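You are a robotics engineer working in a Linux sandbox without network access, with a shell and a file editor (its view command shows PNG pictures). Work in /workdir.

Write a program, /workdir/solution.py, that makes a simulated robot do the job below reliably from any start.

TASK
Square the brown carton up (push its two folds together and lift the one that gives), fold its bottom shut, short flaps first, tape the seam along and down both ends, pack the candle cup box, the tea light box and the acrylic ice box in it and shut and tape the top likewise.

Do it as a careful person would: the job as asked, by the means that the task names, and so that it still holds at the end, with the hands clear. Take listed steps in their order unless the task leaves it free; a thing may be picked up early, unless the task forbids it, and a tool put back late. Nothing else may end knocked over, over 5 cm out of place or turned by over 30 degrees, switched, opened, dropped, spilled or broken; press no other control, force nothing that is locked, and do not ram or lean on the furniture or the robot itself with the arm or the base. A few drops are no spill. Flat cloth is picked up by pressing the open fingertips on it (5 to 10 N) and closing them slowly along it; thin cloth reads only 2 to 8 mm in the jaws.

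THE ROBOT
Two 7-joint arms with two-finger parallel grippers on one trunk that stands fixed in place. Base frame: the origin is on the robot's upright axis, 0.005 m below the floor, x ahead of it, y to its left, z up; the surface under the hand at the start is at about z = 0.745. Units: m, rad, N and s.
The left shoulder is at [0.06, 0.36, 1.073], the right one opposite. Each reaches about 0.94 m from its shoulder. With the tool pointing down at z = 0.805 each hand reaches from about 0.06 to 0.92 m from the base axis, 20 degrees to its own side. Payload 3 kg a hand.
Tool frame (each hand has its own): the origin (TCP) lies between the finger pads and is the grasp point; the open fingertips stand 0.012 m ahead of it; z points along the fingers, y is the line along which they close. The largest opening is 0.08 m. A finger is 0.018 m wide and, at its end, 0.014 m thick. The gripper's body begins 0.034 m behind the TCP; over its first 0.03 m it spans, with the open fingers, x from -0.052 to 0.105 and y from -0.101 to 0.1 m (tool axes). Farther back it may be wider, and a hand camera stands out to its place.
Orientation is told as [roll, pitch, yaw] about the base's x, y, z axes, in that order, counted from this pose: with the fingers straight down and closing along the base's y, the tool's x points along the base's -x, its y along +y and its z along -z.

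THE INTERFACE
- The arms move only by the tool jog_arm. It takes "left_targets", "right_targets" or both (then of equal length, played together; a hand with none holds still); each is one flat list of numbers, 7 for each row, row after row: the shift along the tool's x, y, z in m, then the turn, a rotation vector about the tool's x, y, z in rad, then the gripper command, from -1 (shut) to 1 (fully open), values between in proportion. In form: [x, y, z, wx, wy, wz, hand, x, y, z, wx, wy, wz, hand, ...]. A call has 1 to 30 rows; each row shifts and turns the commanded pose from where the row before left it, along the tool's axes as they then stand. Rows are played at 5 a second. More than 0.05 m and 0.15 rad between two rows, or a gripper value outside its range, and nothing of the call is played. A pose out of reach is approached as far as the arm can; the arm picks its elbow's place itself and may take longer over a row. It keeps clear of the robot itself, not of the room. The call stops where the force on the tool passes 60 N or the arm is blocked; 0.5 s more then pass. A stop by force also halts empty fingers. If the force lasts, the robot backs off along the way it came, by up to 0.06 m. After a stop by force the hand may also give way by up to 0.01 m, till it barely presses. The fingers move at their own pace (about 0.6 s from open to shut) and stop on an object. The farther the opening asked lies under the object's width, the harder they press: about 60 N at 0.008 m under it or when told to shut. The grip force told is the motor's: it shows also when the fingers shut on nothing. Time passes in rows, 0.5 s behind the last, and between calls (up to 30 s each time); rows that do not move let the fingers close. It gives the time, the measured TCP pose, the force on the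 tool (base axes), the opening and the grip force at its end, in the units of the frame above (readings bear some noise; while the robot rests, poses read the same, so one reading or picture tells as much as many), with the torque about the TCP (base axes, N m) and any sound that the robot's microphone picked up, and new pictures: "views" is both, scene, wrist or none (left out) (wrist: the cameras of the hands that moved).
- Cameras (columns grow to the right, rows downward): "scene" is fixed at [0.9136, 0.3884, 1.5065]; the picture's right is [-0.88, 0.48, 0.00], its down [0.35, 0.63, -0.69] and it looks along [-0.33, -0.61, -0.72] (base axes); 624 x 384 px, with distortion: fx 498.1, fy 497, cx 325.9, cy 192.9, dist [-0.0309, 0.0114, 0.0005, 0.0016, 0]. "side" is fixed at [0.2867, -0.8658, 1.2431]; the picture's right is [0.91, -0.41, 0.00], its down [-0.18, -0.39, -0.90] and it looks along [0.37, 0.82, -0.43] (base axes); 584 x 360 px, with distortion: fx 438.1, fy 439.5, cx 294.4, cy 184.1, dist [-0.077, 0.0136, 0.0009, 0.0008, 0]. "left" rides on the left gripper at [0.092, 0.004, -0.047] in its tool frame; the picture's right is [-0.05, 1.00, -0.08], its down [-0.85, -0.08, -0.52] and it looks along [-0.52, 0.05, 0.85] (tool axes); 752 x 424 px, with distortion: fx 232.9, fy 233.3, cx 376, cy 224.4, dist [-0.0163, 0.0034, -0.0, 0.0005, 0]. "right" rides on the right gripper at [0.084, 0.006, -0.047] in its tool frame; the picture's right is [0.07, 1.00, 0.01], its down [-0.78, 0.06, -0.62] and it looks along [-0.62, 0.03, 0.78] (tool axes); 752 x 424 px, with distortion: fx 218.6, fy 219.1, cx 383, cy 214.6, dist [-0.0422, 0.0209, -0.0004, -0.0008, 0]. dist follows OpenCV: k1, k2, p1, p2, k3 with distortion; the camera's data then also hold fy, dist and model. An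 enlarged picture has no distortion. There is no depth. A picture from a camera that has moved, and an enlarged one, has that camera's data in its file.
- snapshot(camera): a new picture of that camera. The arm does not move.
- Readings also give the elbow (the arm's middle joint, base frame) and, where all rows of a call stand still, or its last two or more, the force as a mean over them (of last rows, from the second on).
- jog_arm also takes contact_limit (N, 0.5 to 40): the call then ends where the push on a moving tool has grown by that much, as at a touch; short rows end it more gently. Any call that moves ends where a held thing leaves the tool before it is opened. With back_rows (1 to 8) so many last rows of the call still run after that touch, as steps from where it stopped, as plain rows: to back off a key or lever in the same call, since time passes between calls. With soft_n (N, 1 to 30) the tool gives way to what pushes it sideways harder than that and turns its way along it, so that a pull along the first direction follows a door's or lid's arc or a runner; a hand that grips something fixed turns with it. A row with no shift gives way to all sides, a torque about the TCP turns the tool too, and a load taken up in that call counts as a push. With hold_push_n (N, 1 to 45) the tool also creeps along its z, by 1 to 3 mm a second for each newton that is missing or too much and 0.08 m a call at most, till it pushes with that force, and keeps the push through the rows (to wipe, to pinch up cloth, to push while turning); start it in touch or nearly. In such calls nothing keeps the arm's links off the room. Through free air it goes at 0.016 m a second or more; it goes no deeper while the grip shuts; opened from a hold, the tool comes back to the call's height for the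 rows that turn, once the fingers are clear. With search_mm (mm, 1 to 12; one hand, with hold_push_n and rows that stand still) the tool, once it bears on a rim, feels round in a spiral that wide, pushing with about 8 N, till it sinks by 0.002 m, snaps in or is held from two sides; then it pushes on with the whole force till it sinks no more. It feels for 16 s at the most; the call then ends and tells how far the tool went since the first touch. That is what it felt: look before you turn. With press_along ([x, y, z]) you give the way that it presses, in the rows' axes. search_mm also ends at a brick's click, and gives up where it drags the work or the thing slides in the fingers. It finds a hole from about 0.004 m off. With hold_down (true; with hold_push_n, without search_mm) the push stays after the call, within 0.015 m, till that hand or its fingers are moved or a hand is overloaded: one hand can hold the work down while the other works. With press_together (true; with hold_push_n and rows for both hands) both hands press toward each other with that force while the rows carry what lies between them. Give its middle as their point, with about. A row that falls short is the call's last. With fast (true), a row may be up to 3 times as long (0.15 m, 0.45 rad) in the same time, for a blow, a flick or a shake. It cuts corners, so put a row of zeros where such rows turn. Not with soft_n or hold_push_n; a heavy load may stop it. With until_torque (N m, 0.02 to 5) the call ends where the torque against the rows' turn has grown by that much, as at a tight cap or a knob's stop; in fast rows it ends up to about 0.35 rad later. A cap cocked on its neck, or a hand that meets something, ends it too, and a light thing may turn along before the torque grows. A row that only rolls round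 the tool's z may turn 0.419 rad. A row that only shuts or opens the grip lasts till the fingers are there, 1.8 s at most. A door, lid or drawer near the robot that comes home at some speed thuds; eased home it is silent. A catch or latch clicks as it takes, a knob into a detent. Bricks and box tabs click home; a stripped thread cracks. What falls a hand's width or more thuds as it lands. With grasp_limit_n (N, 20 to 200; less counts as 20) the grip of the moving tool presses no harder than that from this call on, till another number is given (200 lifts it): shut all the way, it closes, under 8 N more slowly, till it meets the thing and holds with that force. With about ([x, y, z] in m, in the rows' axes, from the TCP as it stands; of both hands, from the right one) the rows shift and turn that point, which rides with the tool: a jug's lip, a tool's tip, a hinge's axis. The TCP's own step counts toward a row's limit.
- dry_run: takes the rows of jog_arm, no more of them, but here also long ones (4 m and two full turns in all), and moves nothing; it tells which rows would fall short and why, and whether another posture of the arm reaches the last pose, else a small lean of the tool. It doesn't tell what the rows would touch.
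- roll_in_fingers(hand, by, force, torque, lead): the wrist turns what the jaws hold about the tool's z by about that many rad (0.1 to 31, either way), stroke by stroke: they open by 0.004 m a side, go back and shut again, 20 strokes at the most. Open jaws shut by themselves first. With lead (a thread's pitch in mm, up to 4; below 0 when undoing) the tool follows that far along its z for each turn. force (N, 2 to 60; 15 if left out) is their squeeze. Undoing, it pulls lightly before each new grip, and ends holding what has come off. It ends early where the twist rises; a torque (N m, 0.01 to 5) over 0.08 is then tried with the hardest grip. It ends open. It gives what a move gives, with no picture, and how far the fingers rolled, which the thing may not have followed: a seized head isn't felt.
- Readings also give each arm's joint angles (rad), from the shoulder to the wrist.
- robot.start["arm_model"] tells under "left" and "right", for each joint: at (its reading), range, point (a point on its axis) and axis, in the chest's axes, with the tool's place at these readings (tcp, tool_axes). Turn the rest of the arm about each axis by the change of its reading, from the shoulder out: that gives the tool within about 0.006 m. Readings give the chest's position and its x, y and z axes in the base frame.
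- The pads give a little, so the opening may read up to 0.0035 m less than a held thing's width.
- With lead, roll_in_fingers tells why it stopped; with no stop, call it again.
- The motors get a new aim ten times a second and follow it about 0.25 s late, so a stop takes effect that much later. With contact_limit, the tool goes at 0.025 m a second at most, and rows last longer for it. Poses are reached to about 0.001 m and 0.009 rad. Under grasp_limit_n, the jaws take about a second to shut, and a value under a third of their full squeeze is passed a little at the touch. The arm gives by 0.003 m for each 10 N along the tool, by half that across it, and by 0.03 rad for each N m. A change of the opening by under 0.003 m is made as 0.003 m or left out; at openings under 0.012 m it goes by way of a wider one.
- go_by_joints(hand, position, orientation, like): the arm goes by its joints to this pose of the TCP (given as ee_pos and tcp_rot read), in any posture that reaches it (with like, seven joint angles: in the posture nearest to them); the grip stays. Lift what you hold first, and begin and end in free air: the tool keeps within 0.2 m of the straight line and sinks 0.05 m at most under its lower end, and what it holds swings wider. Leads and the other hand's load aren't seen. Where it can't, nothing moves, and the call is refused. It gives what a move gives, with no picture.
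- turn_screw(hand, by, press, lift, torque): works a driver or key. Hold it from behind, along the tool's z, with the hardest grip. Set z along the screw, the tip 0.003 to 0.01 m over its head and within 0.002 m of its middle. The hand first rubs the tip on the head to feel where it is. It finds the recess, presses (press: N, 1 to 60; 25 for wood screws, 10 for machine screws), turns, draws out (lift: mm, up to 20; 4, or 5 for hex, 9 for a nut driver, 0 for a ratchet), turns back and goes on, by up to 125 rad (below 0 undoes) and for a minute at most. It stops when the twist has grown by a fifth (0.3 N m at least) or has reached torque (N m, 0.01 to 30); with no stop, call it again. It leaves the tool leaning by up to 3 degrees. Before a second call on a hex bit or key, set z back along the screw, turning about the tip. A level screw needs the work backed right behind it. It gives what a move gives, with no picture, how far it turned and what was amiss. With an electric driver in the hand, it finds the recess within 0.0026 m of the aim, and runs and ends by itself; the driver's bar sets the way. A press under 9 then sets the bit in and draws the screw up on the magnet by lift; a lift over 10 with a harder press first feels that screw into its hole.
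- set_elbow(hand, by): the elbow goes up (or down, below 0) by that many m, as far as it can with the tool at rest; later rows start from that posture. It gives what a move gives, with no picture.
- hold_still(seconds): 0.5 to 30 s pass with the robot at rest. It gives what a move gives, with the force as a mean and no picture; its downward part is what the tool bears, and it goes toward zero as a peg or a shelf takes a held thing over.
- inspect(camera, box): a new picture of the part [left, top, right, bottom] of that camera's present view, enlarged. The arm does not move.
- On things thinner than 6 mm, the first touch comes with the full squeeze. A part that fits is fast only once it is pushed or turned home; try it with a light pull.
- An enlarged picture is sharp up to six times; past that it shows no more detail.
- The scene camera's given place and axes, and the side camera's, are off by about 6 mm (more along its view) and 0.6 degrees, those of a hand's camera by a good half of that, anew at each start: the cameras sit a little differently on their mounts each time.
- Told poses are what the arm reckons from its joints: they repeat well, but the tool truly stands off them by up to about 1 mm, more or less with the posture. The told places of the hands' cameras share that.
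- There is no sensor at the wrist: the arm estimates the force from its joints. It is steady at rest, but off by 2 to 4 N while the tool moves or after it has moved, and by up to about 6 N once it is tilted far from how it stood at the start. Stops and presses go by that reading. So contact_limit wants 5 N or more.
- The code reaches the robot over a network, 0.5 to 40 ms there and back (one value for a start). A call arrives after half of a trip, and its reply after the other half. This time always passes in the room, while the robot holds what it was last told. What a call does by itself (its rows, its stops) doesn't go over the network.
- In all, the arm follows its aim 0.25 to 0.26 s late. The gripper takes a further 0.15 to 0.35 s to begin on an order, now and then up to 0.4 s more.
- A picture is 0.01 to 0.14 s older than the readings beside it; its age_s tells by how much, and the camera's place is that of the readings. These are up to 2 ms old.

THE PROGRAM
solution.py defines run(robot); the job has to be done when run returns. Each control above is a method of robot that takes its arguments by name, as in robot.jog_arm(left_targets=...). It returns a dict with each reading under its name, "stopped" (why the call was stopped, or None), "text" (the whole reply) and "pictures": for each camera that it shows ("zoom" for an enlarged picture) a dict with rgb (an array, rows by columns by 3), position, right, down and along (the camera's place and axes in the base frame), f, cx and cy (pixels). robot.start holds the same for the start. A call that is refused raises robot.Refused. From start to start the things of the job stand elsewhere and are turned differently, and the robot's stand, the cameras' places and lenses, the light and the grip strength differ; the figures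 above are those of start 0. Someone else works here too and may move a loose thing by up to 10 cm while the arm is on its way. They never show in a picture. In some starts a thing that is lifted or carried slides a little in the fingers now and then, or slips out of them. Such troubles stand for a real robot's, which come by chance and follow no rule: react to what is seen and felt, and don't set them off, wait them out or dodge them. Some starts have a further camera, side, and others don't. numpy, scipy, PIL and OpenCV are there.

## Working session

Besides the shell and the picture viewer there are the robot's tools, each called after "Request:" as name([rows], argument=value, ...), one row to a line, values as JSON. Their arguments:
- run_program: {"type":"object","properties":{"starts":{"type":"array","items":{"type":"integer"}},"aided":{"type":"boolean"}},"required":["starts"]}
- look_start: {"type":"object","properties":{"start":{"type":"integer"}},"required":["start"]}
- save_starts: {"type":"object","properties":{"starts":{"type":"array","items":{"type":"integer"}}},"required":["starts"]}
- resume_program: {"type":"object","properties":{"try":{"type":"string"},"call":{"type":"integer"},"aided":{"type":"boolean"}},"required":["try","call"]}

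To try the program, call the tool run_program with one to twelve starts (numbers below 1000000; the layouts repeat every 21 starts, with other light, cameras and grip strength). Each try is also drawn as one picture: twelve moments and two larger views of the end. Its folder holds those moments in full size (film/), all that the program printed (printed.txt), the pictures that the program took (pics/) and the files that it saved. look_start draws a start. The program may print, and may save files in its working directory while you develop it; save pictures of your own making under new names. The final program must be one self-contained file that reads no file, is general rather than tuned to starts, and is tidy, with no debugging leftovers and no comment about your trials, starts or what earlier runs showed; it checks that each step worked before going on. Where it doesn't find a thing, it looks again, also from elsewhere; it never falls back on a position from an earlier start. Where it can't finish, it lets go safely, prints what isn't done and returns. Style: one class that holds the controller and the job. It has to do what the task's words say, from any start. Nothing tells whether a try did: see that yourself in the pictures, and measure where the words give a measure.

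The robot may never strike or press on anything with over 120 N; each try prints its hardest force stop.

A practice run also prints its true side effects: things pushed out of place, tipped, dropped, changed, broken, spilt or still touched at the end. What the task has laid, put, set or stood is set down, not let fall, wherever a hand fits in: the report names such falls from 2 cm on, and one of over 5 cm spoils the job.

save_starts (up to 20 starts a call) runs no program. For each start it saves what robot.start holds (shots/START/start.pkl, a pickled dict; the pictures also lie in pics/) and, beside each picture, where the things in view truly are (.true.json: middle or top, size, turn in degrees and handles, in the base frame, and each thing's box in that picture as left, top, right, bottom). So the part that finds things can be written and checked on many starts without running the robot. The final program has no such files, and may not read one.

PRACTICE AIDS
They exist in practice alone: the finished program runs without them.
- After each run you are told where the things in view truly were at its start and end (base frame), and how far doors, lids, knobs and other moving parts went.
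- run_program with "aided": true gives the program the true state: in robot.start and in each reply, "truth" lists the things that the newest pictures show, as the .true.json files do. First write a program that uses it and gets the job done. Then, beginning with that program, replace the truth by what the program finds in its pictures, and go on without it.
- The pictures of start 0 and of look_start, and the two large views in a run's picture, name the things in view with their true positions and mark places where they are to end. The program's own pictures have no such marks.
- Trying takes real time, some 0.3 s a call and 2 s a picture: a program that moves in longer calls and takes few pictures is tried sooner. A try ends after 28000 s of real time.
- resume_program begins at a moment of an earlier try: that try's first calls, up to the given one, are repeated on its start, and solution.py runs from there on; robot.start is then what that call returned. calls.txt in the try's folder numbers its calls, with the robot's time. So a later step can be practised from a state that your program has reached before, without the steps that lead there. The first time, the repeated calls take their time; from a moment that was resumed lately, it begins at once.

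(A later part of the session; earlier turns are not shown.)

```bash
cd /workdir && cat src/c_look.py src/f_open.py src/g_flaps.py
```

```text
    # ------------------------------------------------------------------ looking

    def look(self, hands=HANDS):
        self.settle(hands, views="wrist")
        return [view_of(self.reading["pictures"][hand], self.mounts[hand]) for hand in hands]

    def look_round(self, offset):
        views = []
        for x, y, z, inward, tilt in SURVEY:
            self.move({hand: (offset + [x, y * SIDE[hand], z], lean(-heading(-inward * SIDE[hand]), tilt), OPEN)
                       for hand in HANDS})
            views += self.look()
        self.home(*HANDS)
        return views

    def spot(self, views, item, within, yaws, height=0.0):
        """A thing as the views bear it out best, and the share of its edges that show. A box may lie on either face,
        on the table or on the flat carton; a carton that is not yet squared may stand at any angle."""
        trials = laid(item, self.table) if item.name in BOXES else [changed(item)]
        if item.name in BOXES and not height and self.carton.lying:
            trials += laid(item, self.table + 3 * BOARD)
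        if item.name == "carton" and item.angle != FLAT and not self.squared:
            trials += [changed(item, angle=float(angle)) for angle in range(3, 60 if item.lying else 115, 13)]
        found = [(locate(views, trial, within, yaws, height=height), trial) for trial in trials]
        return max(found, key=lambda entry: entry[0] + 0.04 * (entry is found[0]))[::-1]

    def make_out(self, views):
        """Finds the things of the job anywhere ahead. Returns the names of those that do not show."""
        middle, self.table = np.array([0.65, -0.05, 0.0]), TABLE
        found = [self.spot(views, thing(name, middle), 0.55, np.arange(0, 180, 6), 0.012) for name in BOXES]
        self.table = np.median([box.middle[2] - box.size[2] / 2 for box, _ in found])
        flat = thing("carton", middle + UP * (self.table + BOARD), lying=True, angle=FLAT, folds=np.zeros(4), lower_fold=0)
        found += [self.spot(views, item, 0.6, np.arange(-180, 180, 3))
                  for item in (thing("tape gun", middle + UP * (self.table + 0.029)), flat)]
        *self.boxes, self.gun, self.carton = map(first, found)
        return [item.name for item, support in found if support < 0.27]

    def survey(self):
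        """Finds the things, the table's height and edges, and how the hands' cameras truly sit."""
        for offset in (Y * -0.06, X * 0.03 - Y * 0.15):
            views = self.look_round(offset)
            missing = self.make_out(views)
            if not missing:
                break
        require(not missing, "not to be seen: " + ", ".join(missing))
        things = [*self.boxes, self.gun, self.carton]
        rise = self.touch_table(things) - self.table
        self.table += rise
        for item in things:
            item.middle[2] = self.table + item.size[2] / 2 if item.name in BOXES else item.middle[2] + rise
        errors = [(mount, "error", step) for mount in self.mounts.values() for step in np.diag([0.003] * 3 + [0.006] * 3)]
        fit(views, things, errors + [knob for item in things for knob in knobs_of(item)])
        self.leaflet = thing("leaflet", [0.8, -0.05, self.table])
        if locate(views, self.leaflet, 0.5, np.arange(-180, 20, 2), tries=10) < 0.45:
            self.leaflet = None
        self.table_edges = table_edges(views, self.table, np.array([item.middle for item in [*things, self.leaflet] if item]))
        if self.leaflet:
            self.table_edges.append(short_of_wall(self.leaflet, self.table_edges))
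        self.gun_home = changed(self.gun)

    def touch_table(self, things):
        """Feels for the table's height at a bare spot among the things."""
        blocks = blocks_of(things)
        spots = np.random.default_rng(0).dirichlet([0.5] * len(things), 300) @ [item.middle for item in things]
        spots[:, 2] = self.table + 0.012
        ways = [(hand, spot, lean(heading(yaw), 0)) for spot in spots for hand in HANDS for yaw in (135, 180, 225)]
        hand, spot, axes = max(ways, key=lambda way: min(clearance(arm_points(*way, SHUT), blocks), 0.03,
                                                         0.97 - strain(*way)) - 0.03 * way[1][0])
        self.travel({hand: (spot + UP * 0.025, axes, jaws(0.014))})
        require(not self.move({hand: (spot - UP * 0.02,)}, speed=0.012, contact_limit=6), "the table is not where it seems")
        height = self.pose(hand)[0][2] - 0.0123
        self.home(hand)
        return height

    def vantage(self, hand, item, swing, distance):
        """A pose from which a hand's camera sees a thing, past the carton if that stands before it."""
        out, options = heading(bearing(shoulder(hand) - item.middle) - swing * SIDE[hand]), []
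        screens = [] if item is self.carton else shape(self.carton)[0]
        for away in np.linspace(-0.04, 0.26, 6):
            position, axes = np.r_[(item.middle + out * away)[:2], self.table + 0.33], lean(out, 150 * away - 15)
            beyond = max(strain(hand, position, axes) - 0.97, 0.3 - position[0], 0)
            seen = in_sight(outline(item), position + axes @ CAMERA, screens).mean()
            options.append((1000 * beyond - seen + 2 * abs(away - distance), (position, axes, OPEN)))
        return min(options, key=first)[1]

    def look_from(self, goals):
        """Travels to poses, by way of home where an empty arm has twisted, and looks with those hands."""
        self.home(*(hand for hand in goals if self.twist(hand) > 0.8 and not self.load))
        self.travel(goals)
        return self.look(list(goals))

    def find(self, item):
        """Looks where a thing is now, from other places too if need be. Returns the views that show it."""
        hands = sorted(HANDS, key=lambda hand: length(shoulder(hand) - item.middle))
        looks = [(15, 0.2, 0.22), (45, 0.2, 0.3)]
        if item is not self.carton or item.lying:
            hands, looks = hands[:1], [*looks, (15, -0.04, 0.3)]
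            self.make_way(*hands)
        for swing, distance, within in looks:
            views = self.look_from({hand: self.vantage(hand, item, swing, distance) for hand in hands})
            seen, support = self.spot(views, item, within, item.yaw + np.arange(-90, 90, 3))
            self.log("found", seen, support)
            if support > (0.35 if item is self.carton else 0.5) - 0.08 * near(seen, item, 0.03, 10):
                vars(item).update(vars(seen))
                return views
        raise RuntimeError("the %s is not to be seen" % item.name)

    def approach(self, item, goals):
        """Travels to poses close by a thing, and makes sure that it has not been moved meanwhile."""
        views, there, elsewhere = self.look_from(goals), changed(item), changed(item)
        support = fit(views, [there], knobs_of(there))
        gain = locate(views, elsewhere, 0.12, item.yaw + np.arange(-30, 31, 3)) - support
        seen = elsewhere if gain > 0.12 else there
        self.log("approach", item, there, elsewhere, gain, support)
        require(near(seen, item, 0.008 if support > 0.33 else 0.02, 6), "the %s has been moved" % item.name)

    def find_carton(self):
        """Looks at the standing carton, and at how far each of its upper flaps is folded."""
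        views = self.find(self.carton)
        for index in (1, 3, 0, 2):
            self.carton.folds[index] = seen_fold(views, self.carton, index)
        fit(views, [self.carton], knobs_of(self.carton))
        self.log("carton", views)

    # ------------------------------------------------------------------ squaring the carton up

    def lay_out(self):
        """Draws the flat carton toward its place till both hands have room to open it."""
        carton, blocks = self.carton, blocks_of(self.others(self.carton))
        self.find(carton)
        for wanted in (0.03, 0.02, 0.012, 0.008, 0.004, 0):
            spare = [room(*way, blocks) for stage in OPENING for way in opening(carton, *stage).items()]
            spare.append(most_room(raising(changed(carton, angle=35), 0.02), 0, blocks))
            if min(spare) > wanted or near(carton, self.work.flat, 0.012, 5):
                return
            self.slide(carton, self.work.flat)
        raise RuntimeError("the carton does not slide")

    def open_up(self):
        """Pushes the carton's two folds together and lifts the one that gives."""
        self.lay_out()
        stages = [opening(self.carton, *stage) for stage in OPENING]
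        self.approach(self.carton, {hand: raised(pose, 0.06) for hand, pose in stages[0].items()})
        self.move({hand: raised(pose, 0.012) for hand, pose in stages[0].items()}, speed=0.08)
        self.settle()
        self.aim = {hand: self.pose(hand) for hand in HANDS}
        self.move(*stages[:2], speed=0.03)
        self.move(*stages[2:3], speed=0.015)
        self.log("pressed")
        self.move(*stages[3:4], speed=0.015)
        self.log("6")
        self.move(*stages[4:], speed=0.04, spin=0.25)
        self.log("opened")
        self.wait(SETTING)
        self.move(*stages[:5:-1], *(opening(self.carton, angle, -0.004, 12, 25) for angle in (35, 25)), speed=0.04, spin=0.25)
        self.move({hand: (position + axes[:, 0] * 0.02 + UP * 0.04,) for hand, (position, axes) in self.aim.items()}, speed=0.1)
        self.carton.angle = 35.0
        self.find(self.carton)
        require(self.carton.angle > 15, "the carton stays flat")

    def stand_up(self):
        """Lifts the half open carton by a bottom flap, and stands it on its top flaps."""
        carton = self.carton
        if carton.angle < 15 or most_room(raising(carton, 0.02), 0, []) < -0.015:
            self.open_up()
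        (hand, pose), (_, before) = min(zip(raising(carton), raising(carton, 0.04)),
                                        key=lambda ways: max(strain(hand, *pose[:2]) for hand, pose in ways))
        self.make_way(hand)
        self.approach(carton, {hand: raised(back_from(pose, 0.08), 0.05)})
        self.follow({hand: [raised(before, -0.02), raised(pose, -0.02), raised(pose, 0.005)]}, speed=0.1)
        self.shut_on_flaps([hand], lift=0.18)
        goal = self.standing(self.work.place, carton.yaw + wrap(self.work.yaws[False] - carton.yaw, 180), False)
        goal.angle, out = carton.angle, heading(goal.yaw + 90)
        position, camera = hinge_of(goal, out) + UP * 0.054, turn(UP, goal.yaw - carton.yaw) @ pose[1][:, 0]
        self.move({hand: (position + UP * 0.06, frame(-slant(out, 10), camera))}, speed=0.12)
        self.log("hanging")
        self.move({hand: (position, frame(-slant(out, 5), camera))}, speed=0.04)
        vars(carton).update(vars(goal))
        self.let_go([hand])
        self.find_carton()

    def shear(self):
        """Works the carton past square by its short flaps, so that it springs back to square."""
        carton = self.carton
        goal = self.standing(self.work.place, carton.yaw + wrap(self.work.yaws[False] - carton.yaw, 180), False)
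        beyond = 135 if carton.angle < 90 else 70
        self.pinch(held_flaps(carton, False), 5 - np.mean(carton.folds[::2]), 10)
        self.move(bending(held_flaps(carton, False), 25, 0.03), speed=0.1)
        for start, end, seconds in ((carton.angle, beyond, SETTING), (beyond, 90, 0.5)):
            states = [changed(goal, angle=angle) for angle in np.linspace(start, end, 12)]
            self.move(*(bending(held_flaps(state, False), 25, 0.03) for state in states), speed=0.1, spin=0.45)
            self.wait(seconds)
        self.move(bending(held_flaps(goal, False), 12, 0.001), speed=0.05)
        vars(carton).update(vars(goal))
        self.let_go(HANDS)
        self.find_carton()
        require(abs(carton.angle - 90) < 3, "the carton does not stay square")
        self.squared = True

    # ------------------------------------------------------------------ flaps

    def shut_on_flaps(self, hands, lift=0.0):
        self.settle(hands, SHUT)
        self.shift(hands, UP * lift)
        require(all(0.0012 < self.gap(hand) < 0.006 for hand in hands), "a flap is not in the fingers")

    def pinch(self, flaps, splay, tilt):
        """Takes hold of flaps that are splayed so far, and brings them to the hands' tilt."""
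        poses = {hand: (*on_flap(*flap, splay, tilt), jaws(0.026 + 0.001 * abs(tilt - splay))) for hand, flap in flaps.items()}
        self.approach(self.carton, {hand: back_from(pose, 0.07) for hand, pose in poses.items()})
        self.move(poses, speed=0.08)
        self.move({hand: (*on_flap(*flap, tilt), jaws(0.02)) for hand, flap in flaps.items()}, speed=0.05)
        self.shut_on_flaps(flaps)

    def let_go(self, hands, opening=0.04):
        self.settle(hands, jaws(opening))
        self.withdraw(hands, 0.06)

    def splay(self, long):
        """Bends two opposite flaps outward till they stay there."""
        flaps = held_flaps(self.carton, long)
        self.pinch(flaps, 0, 35 if long else 22)
        stages = (45, 0), (60, 0.01), (75, 0.03), (90, 0.05), (107, 0.08), (90, 0.06), (70, 0.03), (55, 0.01), (55, 0.001)
        self.move(*(bending(flaps, *stage) for stage in stages), speed=0.1, spin=0.5)
        self.carton.folds[int(long)::2] = -52
        self.let_go(HANDS)
        self.find_carton()
        require(max(self.carton.folds[int(long)::2]) < -25, "the flaps do not stay out")

    def swivel(self, long):
        """Turns the carton till its long or its short walls face the hands."""
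        by = wrap(self.work.yaws[long] - self.carton.yaw + 60, 180) - 60
        self.draw_by_flap(changed(self.carton, middle=self.work.place + UP * self.carton.middle[2], yaw=self.carton.yaw + by))

    def draw_by_flap(self, goal):
        """Slides and turns the carton to a goal by its near flap."""
        carton = self.carton
        flaps, splay = swivelling(carton, goal.middle, goal.yaw - carton.yaw), -carton.folds[flap_index(carton, near_flap(carton))]
        tilt = np.clip(splay, 0, 20)
        self.make_way("left")
        self.pinch({"left": flaps[0]}, splay, tilt)
        self.move(*(bending({"left": flap}, tilt, 0.001) for flap in flaps), speed=0.08, spin=0.5)
        vars(carton).update(vars(goal))
        self.let_go(["left"])
        self.find_carton()
        require(near(carton, goal, 0.02, 6), "the carton does not follow")

    def push_in(self, outs, deepest):
        """Pushes flaps in, and holds them till their creases have set."""
        self.move(pushing(self.carton, outs, -62), speed=0.1)
        self.move(*(pushing(self.carton, outs, fold) for fold in np.linspace(-55, deepest, 20)), speed=0.045)
        self.log("pushed")
        self.wait(SETTING)
        self.move(*(pushing(self.carton, outs, fold) for fold in (90, 75, 60, 45)), speed=0.04)
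        self.withdraw(outs, 0.06)

    def fold_short_flaps(self, deepest):
        """Folds both at once, so that each hand holds the carton against the other."""
        carton, outs = self.carton, sides(self.carton, False)
        self.approach(carton, pushing(carton, outs, -62, 0.05))
        self.push_in(outs, deepest)
        carton.folds[::2] = deepest / 2
        self.find_carton()
        require(min(carton.folds[::2]) > 35, "a short flap stands up again")

    def fold_last_flap(self):
        """One hand holds the carton down by its folded long flap while the other one pushes the second in."""
        carton, outs = self.carton, sides(self.carton, True)
        pusher, holder = sorted(HANDS, key=lambda hand: carton.folds[flap_index(carton, outs[hand])])
        down, flap = pressing(carton, outs[holder], outs[holder]), {pusher: outs[pusher]}
        self.approach(carton, {holder: raised(down[0], 0.03), **pushing(carton, flap, -62, 0.05)})
        self.follow({holder: down}, speed=0.05)
        self.push_in(flap, 100)
        self.follow({holder: down[::-1]}, speed=0.04)
        carton.folds[1::2] = 50
        self.find_carton()
        require(min(carton.folds[1::2]) > 30, "a long flap stands up again")

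    def trap_short_flaps(self):
        """The right hand holds the short flaps shut while the left one rolls the far long flap over them. Then the
        right one presses that flap home, so that it keeps them down."""
        carton, out = self.carton, far_side(self.carton)
        index = flap_index(carton, out)
        rest = min(carton.folds[index], 45)
        before = trapping(carton, rest, 0.07)
        self.approach(carton, {**before, "left": (*back_from(before["left"], 0.07), jaws(0.036))})
        self.move(before, speed=0.08)
        self.shut_on_flaps(["left"])
        self.move(*(trapping(carton, fold, -0.003) for fold in np.linspace(rest, 40, 10)), trapping(carton, 45, 0.02),
                  trapping(carton, 58, 0.06), speed=0.06, spin=0.5)
        down = pressing(carton, out, -out)
        self.follow({"right": [raised(down[1], 0.025), down[1]]}, speed=0.06)
        self.let_go(["left"], 0.014)
        self.log("handed over")
        self.follow({"right": down[2:]}, speed=0.04)
        self.wait(SETTING)
        self.follow({"right": down[::-1]}, speed=0.04)
        carton.folds[::2], carton.folds[index] = 85, 50
        self.find_carton()
        require(carton.folds[index] > 30, "the long flap does not stay over the short ones")

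    def clasp(self, turned, height, lift):
        """Takes the carton between the fingertips of both hands, and lifts it."""
        carton, outs = self.carton, sides(self.carton, True)
        self.approach(carton, {hand: (carton.middle + slant(out, 35) * 0.22, lean(out, 25), OPEN) for hand, out in outs.items()})
        self.move(*(clasping(carton, height + over, turned, -away) for over, away in ((0.17, 0.06), (0.06, 0.04), (0, 0.03))))
        self.settle()
        self.aim = {hand: self.pose(hand) for hand in HANDS}
        free = self.force("left") - self.force("right")
        self.move(clasping(carton, height, turned, SQUEEZE), speed=0.04)
        self.move(clasping(carton, height + lift, turned, SQUEEZE), speed=0.07)
        self.log("clasped", (self.force("left") - self.force("right") - free) @ outs["left"])
        require((self.force("left") - self.force("right") - free) @ outs["left"] > 5, "the carton is not clasped")

    def bring_carton(self, place):
        """Brings the squared carton to a place, turned as the work wants it."""
        carton, long = self.carton, abs(wrap(self.carton.yaw, 180)) < 45
        goal = changed(carton, middle=np.r_[place[:2], carton.middle[2]], yaw=carton.yaw + wrap(self.work.yaws[long] - carton.yaw, 180))
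        if near(carton, goal, 0.02, 6):
            return
        if min(carton.folds) < 20:
            return self.draw_by_flap(goal)
        turned = 2 * carton.lower_fold
        self.clasp(turned, 0.02, 0.015)
        self.move(*(clasping(step, 0.035, turned, SQUEEZE) for step in between(carton, goal)),
                  *(clasping(goal, 0.021, turned, squeeze) for squeeze in (SQUEEZE, -0.03)), speed=0.05, spin=0.3)
        self.move(clasping(goal, 0.19, turned, -0.06))
        vars(carton).update(vars(goal))
        self.find_carton()

    def restore_carton(self):
        self.bring_carton(self.work.place)

    def turn_over(self):
        """Turns the carton between both hands onto its shut bottom."""
        carton = changed(self.carton)
        self.clasp(0, 0, 0.06)
        self.move(*(clasping(carton, 0.06, turned, SQUEEZE) for turned in range(6, 181, 6)),
                  clasping(carton, -0.035, 180, SQUEEZE), speed=0.07)
        self.move(clasping(carton, -0.05, 180, SQUEEZE), speed=0.025, contact_limit=8)
        self.log("turned")
        vars(self.carton).update(vars(self.standing(carton.middle, carton.yaw, True)))
        self.move(clasping(carton, -0.047, 180, -0.03), speed=0.06)
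        self.move(clasping(carton, 0.17, 180, -0.06))
        self.work.room_ahead = np.zeros((0, 3))
        self.find_carton()

    def shows_inside(self, box):
        views, carton = self.find(self.carton), self.carton
        return tinted(views, changed(box, middle=carton.middle, yaw=carton.yaw, size=(LENGTH, WIDTH, 2 * SHORT_HINGE))) > 0.08

    def set_in(self, box):
        """Sets a box crosswise into the carton, at any depth that lets the flaps shut."""
        offset, height, roll, *pitches = PACKING[box.name]
        self.clear_away(box, self.work.room_ahead, pitches)
        along = heading(wrap(self.carton.yaw - 90, 180) + 90)
        middle = np.r_[(self.carton.middle + along * offset)[:2], self.table + height]
        goals = [changed(box, middle=middle, yaw=bearing(along) + by, frame=turn(np.cross(along, UP), roll)) for by in (90, -90)]
        goal, over = self.take(box, goals, pitches), 0.095 if roll else 0.06
        self.approach(self.carton, {self.load.hand: raised(self.holding(goal), over + 0.04)})
        self.set_down(goal, over, slack=0.08 - height)

    def pack(self, name):
        """Packs a box, unless it has slipped from the fingers into the carton."""
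        box = next(box for box in self.boxes if box.name == name)
        if box is not self.slipped or not self.shows_inside(box):
            self.set_in(box)
        self.boxes = [other for other in self.boxes if other is not box]
```

```bash
cd /workdir && cat src/a_poses.py src/d_plan.py src/h_tape.py
```

```text
# ---------------------------------------------------------------------- poses of the hands

def opening(carton, angle, press, prop_lean, lift_lean):
    """Both hands at the folds of the lying carton: one props the fold on the table, the other lifts the one that gives."""
    along, edge = heading(carton.yaw), FINGERTIP[3]
    prop, lifter = HANDS if along[1] < 0 else HANDS[::-1]
    low = carton.middle - along * LENGTH / 2
    high = carton.middle + along * LENGTH / 2 + slant(along, 90 - angle) * WIDTH
    prop_axes, lift_axes = lean(-along, prop_lean), lean(along, lift_lean)
    height = 0.0155 * sin(prop_lean) + 0.0025 * cos(prop_lean) + 0.0004 - BOARD
    steep = angle > 50
    inward = press / 2 + steep * (height * cos(angle) - BOARD) / sin(angle)
    return {prop: (low + UP * height + along * inward - prop_axes @ edge, prop_axes, jaws(0.04)),
            lifter: (high - unit(high - low) * press / 2 + steep * (UP * 0.003 - along * 0.002) - lift_axes @ edge, lift_axes, jaws(0.04))}


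def raising(carton, away=0.0):
    """The ways, (hand, pose), to take the bottom flap of the lying carton's uppermost wall, or to stand `away` from it."""
    along, bottom = heading(carton.yaw), heading(carton.yaw - 90)
    hinge = carton.middle + slant(along, 90 - carton.angle) * WIDTH + bottom * (LONG_HINGE + away)
    return [(hand, (*on_flap(hinge - slant(bottom, 45) * 0.014, bottom, along * along[1] * SIDE[hand], 45), OPEN))
            for hand in HANDS]


def sides(carton, long):
    """The outward direction of the long or the short wall that faces each hand."""
    out = heading(carton.yaw + 90 + (0 if long else carton.angle))
    toward = out if long else heading(carton.yaw)
    return {hand: out * np.copysign(SIDE[hand], (out @ toward) * toward[1] * SIDE[hand]) for hand in HANDS}


def hinge_of(carton, out):
    """The middle of the upper hinge of the wall that faces `out`."""
    along, across = heading(carton.yaw), heading(carton.yaw + carton.angle)
    if abs(out @ along) < 0.1:
        return carton.middle + across * np.sign(out @ across) * WIDTH / 2 + UP * LONG_HINGE
    return carton.middle + along * np.sign(out @ along) * LENGTH / 2 + UP * SHORT_HINGE


def held_flaps(carton, long):
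    """For each hand its flap: the hinge, the outward direction and the side of the hand's camera."""
    return {hand: (hinge_of(carton, out), out, np.cross(UP, out) * SIDE[hand]) for hand, out in sides(carton, long).items()}


def on_flap(hinge, out, camera, splay, tilt=None):
    """A hand that holds a flap which is splayed outward by so many degrees."""
    return hinge + slant(out, splay) * 0.05, frame(-slant(out, splay if tilt is None else tilt), camera)


def bending(flaps, splay, lift):
    return {hand: raised(on_flap(*flap, splay), lift) for hand, flap in flaps.items()}


def flap_index(carton, out):
    return int(np.argmax([heading(carton.yaw + side + wall) @ out for side in (-90, 90) for wall in (carton.angle, 180)]))


def near_flap(carton):
    """The outward direction of the open flap that faces the robot, or else the left."""
    outs = [out for long in (False, True) for out in sides(carton, long).values()]
    return min(outs, key=lambda out: out @ [1, -0.5, 0] + (carton.folds[flap_index(carton, out)] > 20))


def far_side(carton):
    """The outward direction of the long wall that faces away from the robot."""
    return heading(wrap(carton.yaw + 90, 180))


def swivelling(carton, goal, by):
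    """The carton's near flap at steps along a turn and a slide to a goal."""
    out, flaps = near_flap(carton), []
    for step in between(carton, changed(carton, middle=goal, yaw=carton.yaw + by)):
        turned = turn(UP, step.yaw - carton.yaw) @ out
        flaps.append((hinge_of(step, turned), turned, np.cross(turned, UP)))
    return flaps


def on_face(carton, out, fold, radius, axes):
    """A hand whose fingertips touch the outside of a flap that is folded inward by so many degrees."""
    normal = slant(out, 90 - fold)
    return touching(hinge_of(carton, out) + slant(out, -fold) * radius + normal * BOARD, normal, axes), axes, jaws(0.07)


def pushing(carton, outs, fold, away=0.0):
    """Hands that push their flaps in from the side, or stand `away` from them."""
    folds, radii, leans = np.transpose(PUSHING)
    return {hand: back_from(on_face(carton, out, fold, np.interp(fold, folds, radii), lean(out, np.interp(fold, folds, leans))), away)
            for hand, out in outs.items()}


def pressing(carton, out, camera):
    """The poses through which a hand presses a half folded long flap home from above."""
    return [on_face(carton, out, fold, 0.046, frame(-slant(out, 18), camera)) for fold in (35, 58, 70, 84, 100)]


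def trapping(carton, fold, height):
    """The left hand on the side edge of the far long flap; the right one's open fingertips so high over both short flaps."""
    out, side = far_side(carton), np.cross(UP, far_side(carton))
    flap = slant(out, -fold)
    return {"left": (hinge_of(carton, out) + flap * 0.053 + side * (LENGTH / 2 - 0.013), frame(-side - flap * 0.15, -flap)),
            "right": (carton.middle - out * 0.03 + UP * (SHORT_HINGE + BOARD + 0.012 + height), frame(-UP, -out), OPEN)}


def clasping(carton, lift, turned, squeeze):
    """Both hands with their fingertips on the long walls of the carton, which is lifted and turned end over end."""
    outs, poses = sides(carton, True), {}
    for hand, out in outs.items():
        axes = turn(outs["left"], turned) @ lean(out, 77 + 26 * turned / 180)
        spot = carton.middle + UP * (lift - 0.009) + out * (WIDTH / 2 + BOARD - squeeze)
        poses[hand] = touching(spot, out, axes), axes, OPEN
    return poses


def shifting(carton):
    """The hands that take a standing carton along: one at an open flap if there is one, or else both at its walls."""
    if min(carton.folds) < 20:
        return {"left": on_flap(*swivelling(carton, carton.middle, 0)[0], 20)}
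    return clasping(carton, 0.02, 2 * carton.lower_fold, -0.03)


def seam(carton):
    """The direction of the seam, away from the robot."""
    return heading(wrap(carton.yaw, 180))


def rolling(carton, along, up, slope):
    """The tape gun with its roller at a place of the carton's section along the seam."""
    ahead = seam(carton)
    axes = frame(np.cross(ahead, UP), -slant(ahead, slope))
    return changed(thing("tape gun", carton.middle + ahead * along + UP * up - axes @ ROLLER), frame=axes)


def grips(item, pitches):
    """The ways, (hand, pose), to grip the tape gun by its handle or a box across its width."""
    along = heading(item.yaw)
    if item.name == "tape gun":
        return [("right", (item.middle + UP * 0.001, frame(-UP, -along), jaws(0.055)))]
    _, width, height = item.size
    poses = [(item.middle + UP * (height / 2 - 0.015) + slant(way, pitch) * 0.012, frame(-slant(way, pitch), -way),
              jaws(width + 0.016)) for way in (along, -along) for pitch in pitches]
    return [(hand, pose) for pose in poses for hand in HANDS]


def on_roll(gun, short, tilt, gap):
    """The way to set the edge of the right hand's far pad on the gun's roll, so far short of its middle."""
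    roll = gun.middle + axes_of(gun) @ ROLL_TOP
    out = unit((roll - shoulder("right")) * [1, 1, 0])
    axes = frame(-slant(out, -tilt), np.cross(out, UP))
    return "right", (roll - out * short - axes @ [0, -gap / 2, 0.012], axes, jaws(gap))


def presses(item):
    """The ways, (hand, pose), to set fingertips on a thing's top. On the tape gun they reach as far as they can."""
    if item.name == "tape gun":
        ways = [on_roll(item, short, tilt, 0.05) for short in (0.022, 0.028, 0.034, 0.04) for tilt in (33, 38)]
        return [min(ways, key=lambda way: max(strain("right", *way[1][:2]), 0.992))]
    if item.name == "carton":
        spot, yaws, grip = item.middle + heading(item.yaw) * LENGTH / 2 + UP * 0.008, range(0, 360, 45), OPEN
    else:
        spot, yaws, grip = item.middle + UP * item.size[2] / 2, (90, 270), jaws(item.size[0] - 0.045)
    return [(hand, (spot + UP * 0.012, frame(-UP, heading(item.yaw + yaw)), grip)) for yaw in yaws for hand in HANDS]


def tows(item):
    """The ways, (hand, pose), to grip the tape gun from afar: by its handle's end, or between its roll and the boss on its hub."""
    if item.name != "tape gun":
        return []
    back = -heading(item.yaw)
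    ways = [("right", (item.middle + back * 0.095 + UP * 0.001, lean(back, tilt), jaws(0.055))) for tilt in (0, 12, 24, 32)]
    return ways + [on_roll(item, 0.0535 - 0.08 * cos(tilt), tilt, 0.08) for tilt in (14, 23)]


def carried(pose, item, goal):
    """Where a hand's pose on a thing comes to when the thing is brought to a goal."""
    spin = axes_of(goal) @ axes_of(item).T
    return (goal.middle + spin @ (pose[0] - item.middle), spin @ pose[1], *pose[2:])


def room(hand, pose, blocks):
    """How much a pose has to spare, in the arm's reach and round the hand."""
    return np.minimum(ARM * (1 - strain(hand, *pose[:2])), clearance(arm_points(hand, *pose), blocks))


def toil(hand, pose, blocks):
    """Ranks poses: by their strain, unless they lack reach or room."""
    effort = max(strain(hand, *pose[:2]), 0.88)
    return effort ** 8 + 1000 * max(effort - 0.985, 0) - 200 * min(room(hand, pose, blocks), 0.005)


def most_room(ways, shifts, blocks):
    """The room that the best of the ways has, for each shift of these."""
    return np.max([room(hand, (pose[0] + shifts, *pose[1:]), blocks) for hand, pose in ways], axis=0)


def reach_to_spare(stages, shifts):
    """How much reach the arms have to spare through all stages, for each shift of these."""
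    return ARM * (1 - np.max([strain(hand, pose[0] + shifts, pose[1]) for stage in stages for hand, pose in stage.items()], axis=0))


def taken_up(stages, items):
    """Points, about a centimetre apart, over the hands at all stages and over the things."""
    points = np.concatenate([arm_points(hand, *pose) for stage in stages for hand, pose in stage.items()] + [*map(outline, items)])
    return points[np.unique(np.round(points / 0.01), axis=0, return_index=True)[1]]


def leaving_room(options, count):
    """Of the options, (effort, thing at a place), the one that is easiest together with so many more apart from it."""
    options = sorted(options, key=first)[::len(options) // 700 + 1]
    efforts, rims = np.array([effort for effort, _ in options]), np.array([outline(item) for _, item in options])
    apart = free = np.array([clearance(rims, blocks_of([item])) > 0.042 for _, item in options])
    total = 1.01 * efforts
    for _ in range(count):
        further = np.where(free, efforts, 9)
        total, free = total + further.min(axis=1), free & apart[further.argmin(axis=1)]
    return options[total.argmin()][1]


def risk(*margins):
    """Grows steeply as any of the margins shrinks, and passes 1 before one is used up."""
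    return sum(np.exp(-margin / 0.012) for margin in margins)
    # ------------------------------------------------------------------ planning

    def on_table(self, points):
        """How far each point lies inside the table's edges."""
        return np.min([1 + 0 * points @ X] + [offset - points @ normal for normal, offset in self.table_edges], axis=0)

    def standing(self, place, yaw, shut, folds=0.0):
        """The squared carton as it would stand on its flaps' tips or on its shut bottom."""
        middle = np.r_[place[:2], self.table + (TO_SHUT_FACE if shut else TO_FLAP_TIPS)]
        return thing("carton", middle, yaw, lying=False, angle=90.0, folds=np.full(4, folds), lower_fold=90 * shut)

    def work_at(self, yaw, long, states):
        """The hands' outermost stages round a carton at the origin, and the room that this work takes up.
        Each state tells whether the carton stands on its shut bottom, and whether its upper end is being closed."""
        stages, items = [], []
        for shut, closing in states:
            carton = self.standing(np.zeros(2), yaw, shut, -55.0 * shut)
            stages += [{"left": on_flap(*flap, 12)} for flap in swivelling(carton, carton.middle, -90)[::3]]
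            items += [changed(carton, yaw=yaw + by) for by in (0, 30, 60)]
            if shut:
                stages += [bending(held_flaps(carton, long), *stage) for stage in ((107, 0.08), (55, 0))]
            elif long:
                stages += [clasping(carton, *stage) for stage in ((0, 0, -0.03), (0.06, 60, 0), (0.06, 120, 0), (-0.048, 180, -0.03))]
            if closing:
                guns = [rolling(carton, *place) for place in TAPE_CORNERS if long]
                stages += [pushing(carton, sides(carton, long), *stage) for stage in ((-62, 0.05), (-25, 0))]
                stages += [trapping(carton, fold, 0) for fold in (carton.folds[1], 60) if not long]
                stages += [{"right": (gun.middle, gun.frame @ DOWN)} for gun in guns]
                items += guns
        return stages, taken_up(stages, items)

    def plan_work(self):
        """Chooses where the carton is to stand, and its yaws for work on the long and on the short flaps."""
        places, options = level_grid(X * 0.56, 10, 0.016).reshape(-1, 3), {True: [], False: []}
        states = (False, True), (True, False), (True, True)
        for long, yaw in ((True, 0), (True, 5), (True, 10), (False, -100), (False, -90), (False, -80)):
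            stages, points = self.work_at(yaw, long, states[::2])
            leaflet, gun = (clearance(points + places[:, None], blocks_of([item])) for item in (self.leaflet, self.gun))
            cost = risk(reach_to_spare(stages, places), leaflet, self.on_table(places) - 0.11) + 0.1 * risk(gun.clip(0))
            options[long].append((cost + 0.004 * abs(wrap(yaw, 90)) + 0.5 * length(places - X * 0.56), yaw))
        best = sum(np.min([*map(first, choices)], axis=0) for choices in options.values()).argmin()
        yaws = {long: min(choices, key=lambda choice: choice[0][best])[1] for long, choices in options.items()}
        ahead, whole = (np.concatenate([self.work_at(yaw, long, part)[1] for long, yaw in yaws.items()]) + places[best]
                        for part in (states[:2], states[::2]))
        self.work = SimpleNamespace(place=places[best], yaws=yaws, room_ahead=ahead, whole_room=whole,
                                    tall=self.standing(places[best], yaws[True], False, 45.0),
                                    splayed=self.standing(places[best], yaws[False], True, -55.0),
                                    gun=self.within_grasp(self.gun, [self.leaflet]))
        self.log("work")

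    def plan_opening(self):
        """Chooses where the flat carton is to be opened. Returns it there, and the room that squaring it up takes."""
        flat, fixed, options = self.carton, blocks_of([self.leaflet, self.gun]), []
        shifts = level_grid(self.work.place - flat.middle * [1, 1, 0], 10, 0.02).reshape(-1, 3)
        gun_way = self.way_of_gun(self.leaflet)
        for by in range(-100, 101, 10):
            turned, ajar = (changed(flat, yaw=flat.yaw + by, angle=angle) for angle in (FLAT, 35))
            stages, ways = [opening(turned, *stage) for stage in OPENING[::3]], raising(ajar, 0.02)
            points = taken_up(stages + [dict(ways)], [turned])
            ends = flat.middle + heading(turned.yaw) * [[-0.095], [0.2]] + shifts[:, None]
            cost = risk(reach_to_spare(stages, shifts) - 0.01, most_room(ways, shifts, fixed) - 0.01,
                        clearance(points + shifts[:, None], fixed),
                        self.on_table(flat.middle + shifts) - 0.08, self.on_table(ends).min(axis=1) - 0.03)
            cost += 8 * (0.01 - self.apart(ajar, shifts, gun_way)).clip(0)
            options += [(effort, changed(turned, middle=flat.middle + shift), points + shift)
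                        for effort, shift in zip(cost + 0.7 * length(shifts) + 0.001 * abs(by), shifts) if effort < 3]
        least = min(clearance(outline(flat), fixed), 0.01) - 0.003
        standing = [self.standing(self.work.place, yaw, True) for yaw in range(0, 180, 15)]
        for _, goal, points in sorted(options, key=first):
            if clearance(taken_up([], between(flat, goal)), fixed) > least:
                return goal, np.concatenate([points, taken_up([], between(flat, goal) + standing)])
        raise RuntimeError("there is no room to open the carton")

    def others(self, *items):
        names = [item.name for item in items]
        return [other for other in (self.leaflet, self.gun, self.carton, *self.boxes) if other and other.name not in names]

    def free_grips(self, item, pitches=PITCHES):
        return [way for way in grips(item, pitches) if room(*way, blocks_of(self.others(item))) > 0.002]

    def shifts_on_table(self, item, cells, cell):
        """The shifts that leave a thing safely on the table, and its outline after each."""
        shifts = level_grid(0 * X, cells, cell).reshape(-1, 3)
        rims = outline(item) + shifts[:, None]
        safe = self.on_table(rims).min(axis=1) > (0.005 if item.name in BOXES else -0.03)
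        safe &= length((item.middle + shifts)[:, :2]) < 1.05
        return shifts[safe], rims[safe]

    def within_grasp(self, item, others, pitches=PITCHES):
        """The thing at the nearest place that it can slide to among the others, and where it is good to grip."""
        (shifts, rims), solid = self.shifts_on_table(item, 30, 0.01), blocks_of(others)
        least = min(clearance(outline(item), solid), 0.006) - 0.002
        cost = risk(most_room(grips(item, pitches), shifts, solid) - 0.003) + 0.5 * length(shifts)
        ways = [way for way in tows(item) + presses(item) if room(*way, solid) > -0.005]
        cost += 0.2 * risk(most_room(ways or presses(item), shifts, solid).clip(0))
        cost += np.any([clearance(rims - shifts[:, None] * share, solid) < least for share in np.arange(0, 1, 0.1)], axis=0)
        require(cost.min(initial=1) < 1, "the %s cannot be got at" % item.name)
        return changed(item, middle=item.middle + shifts[cost.argmin()])

    def uncovering(self, item, pitches):
        """The least shift of the squared carton that leaves room to grip a thing, or None."""
        carton, solid = self.carton, blocks_of(self.others(self.carton))
        shifts = self.shifts_on_table(changed(carton, folds=np.zeros(4)), 14, 0.015)[0]
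        freed = np.max([np.minimum(room(hand, pose, blocks_of(self.others(item, carton))),
                                   clearance(arm_points(hand, *pose) - shifts[:, None], bulk(carton)) - 0.008)
                        for hand, pose in grips(item, pitches)], axis=0)
        points = taken_up([shifting(carton)], [carton])
        passing = np.min([clearance(points + shifts[:, None] * share, solid) for share in np.linspace(0.2, 1, 5)], axis=0)
        cost = risk(freed - 0.002, passing, reach_to_spare([shifting(carton)], shifts),
                    self.on_table(carton.middle + shifts) - 0.06) + 0.5 * length(shifts) + (length(shifts) < 0.021)
        return shifts[cost.argmin()] if cost.min() < 1 else None

    def moves_ahead(self, item, shifts):
        """How often a thing would have to be moved again before it is used, for each shift of these."""
        work, fixed = self.work, [self.leaflet, self.work.gun if item.name in BOXES else None]
        upright = most_room(grips(item, PACKING.get(item.name, [0])[-1:]), shifts, blocks_of([work.splayed, *fixed]))
        hidden = [most_room(grips(item, PITCHES), shifts, blocks_of([carton, *fixed])) < 0.015 for carton in (work.tall, work.splayed)]
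        return sum(hidden) + (np.minimum(self.apart(item, shifts, work.room_ahead), upright) < 0.015)

    def apart(self, item, shifts, busy):
        return clearance(busy[busy[:, 2] < self.table + 0.08] - shifts[:, None], blocks_of([item]))

    def free_spot(self, item, busy, pitches):
        """The thing at a place that it can be lifted to and gripped at again, or None. That is clear of the busy points
        or, failing this, nearer the middle, where the other hand can take it on."""
        others, options = self.others(item), []
        solid, loose = blocks_of(others), blocks_of([other for other in others if other.name in (*BOXES, "tape gun")])
        for by in range(-90, 91, 30):
            turned = changed(item, yaw=item.yaw + by)
            if item.name in BOXES:
                turned.middle = np.r_[item.middle[:2], self.table + item.size[2] / 2]
            shifts, rims = self.shifts_on_table(turned, 40, 0.015)
            cost = risk(clearance(rims, solid) - 0.005, clearance(rims, loose) - 0.03, self.on_table(rims).min(axis=1) + 0.01)
            shifts, cost = shifts[cost < 1], cost[cost < 1]
            cost += risk(most_room([(hand, carried(pose, item, turned)) for hand, pose in self.free_grips(item)], shifts, solid) - 0.003)
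            shifts, cost = shifts[cost < 1], cost[cost < 1]
            margins = self.apart(turned, shifts, busy) - 0.012, most_room(grips(turned, pitches), shifts, solid) - 0.005
            effort = np.where(np.min(margins, axis=0) > 0, risk(*margins) + 0.5 * (length(shifts) + self.moves_ahead(turned, shifts)),
                              6 + 5 * length(item.middle + shifts - self.work.place)) + cost + 0.0003 * abs(by)
            options += [(value, changed(turned, middle=turned.middle + shift)) for value, shift in zip(effort, shifts)]
        least, spot = min(options, key=first, default=(6, item))
        if least >= 6:
            return None if near(item, spot, 0.04, 360) else spot
        waiting = [box for box in self.boxes if box is not item and clearance(busy, blocks_of([box])) < 0.012]
        return leaving_room([option for option in options if option[0] < 6], len(waiting))

    # ------------------------------------------------------------------ tape

    def hold_down(self, along, axes, opening, depth):
        """Presses the left fingertips on the long flaps, so that they lie shut."""
        pose = touching(self.carton.middle + seam(self.carton) * along + UP * TO_SHUT_FACE, UP, axes), axes, jaws(opening)
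        if self.holding_down:
            self.travel({"left": raised(pose, 0.07)})
        else:
            self.approach(self.carton, {"left": raised(pose, 0.07)})
        self.move({"left": raised(pose, 0.005)}, speed=0.05)
        self.move({"left": raised(pose, -depth)}, speed=0.02)
        self.holding_down = True
        self.log("holding")

    def roll(self, *places, speed=0.04):
        """Brings the gun's roller through places: along the seam, over the carton's middle, and the gun's slope."""
        way = []
        for place in places:
            count = int(abs(place[2] - self.roller[2]) / 5) + 1
            way += [self.holding(rolling(self.carton, *step)) for step in np.linspace(self.roller, place, count + 1)[1:]]
            self.roller = np.array(place)
        self.follow({"right": way + way[-1:] * 2}, speed=speed, spin=0.45)
        self.log("roll")

    def roller_place(self):
        position, axes = self.pose("right")
        offset = position + axes @ (self.load.offset + self.load.axes @ ROLLER) - self.carton.middle
        return np.array([offset @ seam(self.carton), offset[2]])

    def give(self, normal, slope):
        """How far the roller yields to 1 N from a surface whose normal is given in the section."""
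        lever = np.cross(rolling(self.carton, 0, 0, slope).frame @ ROLLER, seam(self.carton) * normal[0] + UP * normal[1])
        return 0.00015 + 0.03 * lever @ lever

    def feel(self, place, normal):
        """Presses the roller on a surface expected at `place`. Returns by how much that stands out farther."""
        direction = seam(self.carton) * normal[0] + UP * normal[1]
        step = np.r_[normal, 0] * self.give(normal, place[2]) * ROLLING_FORCE
        free = self.force("right") @ direction
        for attempt in range(1, 7):
            self.roll(place - step * attempt, speed=0.02)
            if self.force("right") @ direction - free > 0.6 * ROLLING_FORCE:
                return (self.roller_place() - place[:2]) @ normal
        raise RuntimeError("the roller does not meet the carton")

    def straighten_gun(self):
        """The left hand looks at the hanging gun, and pushes it straight where it has drooped in the right one's fingers."""
        load, ahead, (position, axes) = self.load, seam(self.carton), self.aim["right"]
        for _ in range(3):
            self.travel({"left": (self.carton.middle - ahead * 0.04 + UP * 0.34, lean(-ahead, 45), OPEN)})
            self.look_at_load("left", (0, 7, 14, 21))
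            if load.axes[2, 0] < sin(2.5):
                return
            load.axes, tool = DOWN, lean(axes[:, 2], 70)
            pose = touching(position + axes @ (load.offset + DOWN @ SIDE_PLATE - UP * 0.005), axes[:, 2], tool), tool, jaws(0.014)
            before, away = ((pose[0] + axes[:, 2] * distance, *pose[1:]) for distance in (0.08, 0.16))
            self.follow({"left": [raised(away, 0.1), before]})
            self.follow({"left": [pose] * 3}, speed=0.04)
            self.log("straightened")
            self.follow({"left": [before, raised(away, 0.1)]})
        raise RuntimeError("the tape gun does not sit straight")

    def tape_far_end(self):
        self.roll((0.118, 0.007, 10))
        far = 0.1085 + self.feel((0.1085, 0.007, 10), (1, 0))
        pressed = far - ROLLING_FORCE * self.give((1, 0), 10)
        self.roll((pressed, 0.048, 10))
        self.roll((pressed, 0.066, 10), (far - 0.018, 0.069, 10))
        return far

    def tape_seam(self, far):
        """Rolls along the seam, while the left hand changes from its near end to its far one."""
        left = sides(self.carton, True)["left"]
        top = 0.0638 + self.feel((far - 0.02, 0.0638, 10), (0, 1))
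        places = [(along, top - 1.2 * ROLLING_FORCE * self.give((0, 1), slope), slope)
                  for along, slope in ((0.06, 10), (-0.005, 10), (-0.025, -5), (-0.045, -18), (-0.065, -32), (-0.085, -45))]
        self.roll(*places[:2])
        self.shift(["left"], UP * 0.06, speed=0.1)
        self.move({"left": (self.aim["left"][0] + left * 0.2 + UP * 0.03, lean(left, 15), jaws(0.028))})
        self.roll(*places[2:])
        self.hold_down(0.06, lean(left, 15), 0.028, 0.005)

    def tape_near_end(self):
        """Rolls down the near wall and tips the gun till its blade cuts the tape."""
        self.roll((-0.097, 0.061, -52), (-0.117, 0.064, -62), (-0.117, 0.041, -65), speed=0.025)
        pressed = -0.1085 - self.feel((-0.1085, 0.041, -65), (-1, 0)) + ROLLING_FORCE * self.give((-1, 0), -65)
        self.roll((pressed, 0.005, -65))
        for slope in range(-54, -11, 6):
            self.roll((pressed, 0.005, slope))
            if "snap" in self.reading["text"]:
                break
        self.roll((-0.13, 0.01, slope))

    def tape(self):
        """Lays one strip up the far end, along the seam and down the near end."""
        carton = self.carton
        self.clear_away(self.gun, self.work.whole_room)
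        self.restore_carton()
        self.take(self.gun, [self.gun])
        self.home("right")
        self.roller = 0.14, 0.12, 10
        aside = np.array([0.6, -0.3, self.table + 0.36]), self.holding(rolling(carton, 0, 0, -70))[1]
        self.follow({"right": [aside, self.holding(rolling(carton, *self.roller))]})
        self.straighten_gun()
        self.hold_down(-0.07, lean(-seam(carton), 20), 0.074, 0.007)
        self.roll(self.roller, (0.14, 0.007, 10), speed=0.15)
        self.settle(["right"])
        self.aim["right"] = self.pose("right")
        self.tape_seam(self.tape_far_end())
        self.tape_near_end()
        self.holding_down = False
        self.shift(["left"], UP * 0.08, speed=0.1)
        self.home("left")
        self.roll((-0.13, 0.15, -10), speed=0.15)
        self.move({"right": aside})
        self.home("right")
        carton.folds[:] = 90
        self.set_down(changed(self.gun))
        self.find_carton()
        require(min(carton.folds[1::2]) > 62, "the tape does not hold the flaps")
```

```bash
cd /workdir && cat dev/t7.py; cat dev/retry.py; cat dev/lg.sh; cat dev/sum.sh; ls runs | tail -20
```

```text
def run(robot):
    s = begin(robot); s.skip = 0; s.survey()
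    def tell(h): return '%.1f %4.1f%s' % (s.gap(h) * 1000, s.reading[h + '_finger_force'], ' CRACK' * ('crack' in s.reading['text']))
    def g(h, w, n=5, limit=20):
        s.grip[h] = jaws(w)
        s.reading = s.robot.jog_arm(**{h + '_targets': [0, 0, 0, 0, 0, 0, jaws(w)] * n}, grasp_limit_n=limit); return '%.1f>' % (w * 1000) + tell(h)
    def slide(h):
        s.wait(0.5); f0 = s.force(h)[2]; out = []
        for _ in range(2):
            s.shift([h], -UP * 0.0018); s.wait(0.5); out.append(round(s.force(h)[2] - f0, 1))
        s.shift([h], UP * 0.012, speed=0.03); s.shift([h], -UP * 0.001, speed=0.03); s.wait(1); out.append(round(s.force(h)[2] - f0, 1))
        t = tell(h); s.shift([h], -UP * 0.0074, speed=0.03)
        return np.array(out), t
    def close_on(h, item):
        w = item.size[1]
        for d in (0.001, 0.0016, 0.0024):
            say('T', item.name[:3], g(h, w + 0.004)[:9], g(h, w - d), *slide(h))
        raise RuntimeError
    s.close_on = close_on
    for b in s.boxes:
        if not s.free_grips(b): continue
        try: s.take(b, [b])
        except RuntimeError as e:
            if str(e): say('T ..', str(e)[:60])
            s.aim = {h: s.pose(h) for h in HANDS}; s.settle(HANDS, jaws(0.068)); s.withdraw(HANDS, 0.04); s.settle(HANDS, OPEN)

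def run(robot):
    guarded(begin(robot, True))
#!/bin/bash
# usage: lg.sh run_startN from to [width]
awk -v a=$2 -v b=$3 '{n=$1; if(n=="==")n=$2; gsub(/[][]/,"",n)} n+0>=a && n+0<=b' /workdir/runs/$1/log.txt | sed 's/; the commanded pose.*//; s/, approached as far as the arm can//; s/ (1 is at the shoulder)//g; s/  */ /g; s/ T \[.*//' | cut -c1-${4:-220}
#!/bin/bash
# usage: sum.sh run
for d in /workdir/runs/$1_start*; do echo "# $(basename $d) $(grep '^==' $d/log.txt | tail -1) | $(tail -1 $d/printed.txt | cut -c1-90)"; awk '/^==/{s=$4+1} /trouble:/{n=$1} /^TROUBLE/{print "  step " s " call " n ": " substr($0,9,230)}' $d/log.txt | sed 's/require:[0-9]* < //; s/:[0-9][0-9][0-9]*//g'; done
084_start28
084_start30
084_start31
084_start36
084_start50
084_start53
084_start58
084_start62
085_start50
086_start50
087_start50
088_start14
088_start15
088_start21
088_start22
088_start24
088_start31
088_start50
088_start58
089_start50
```

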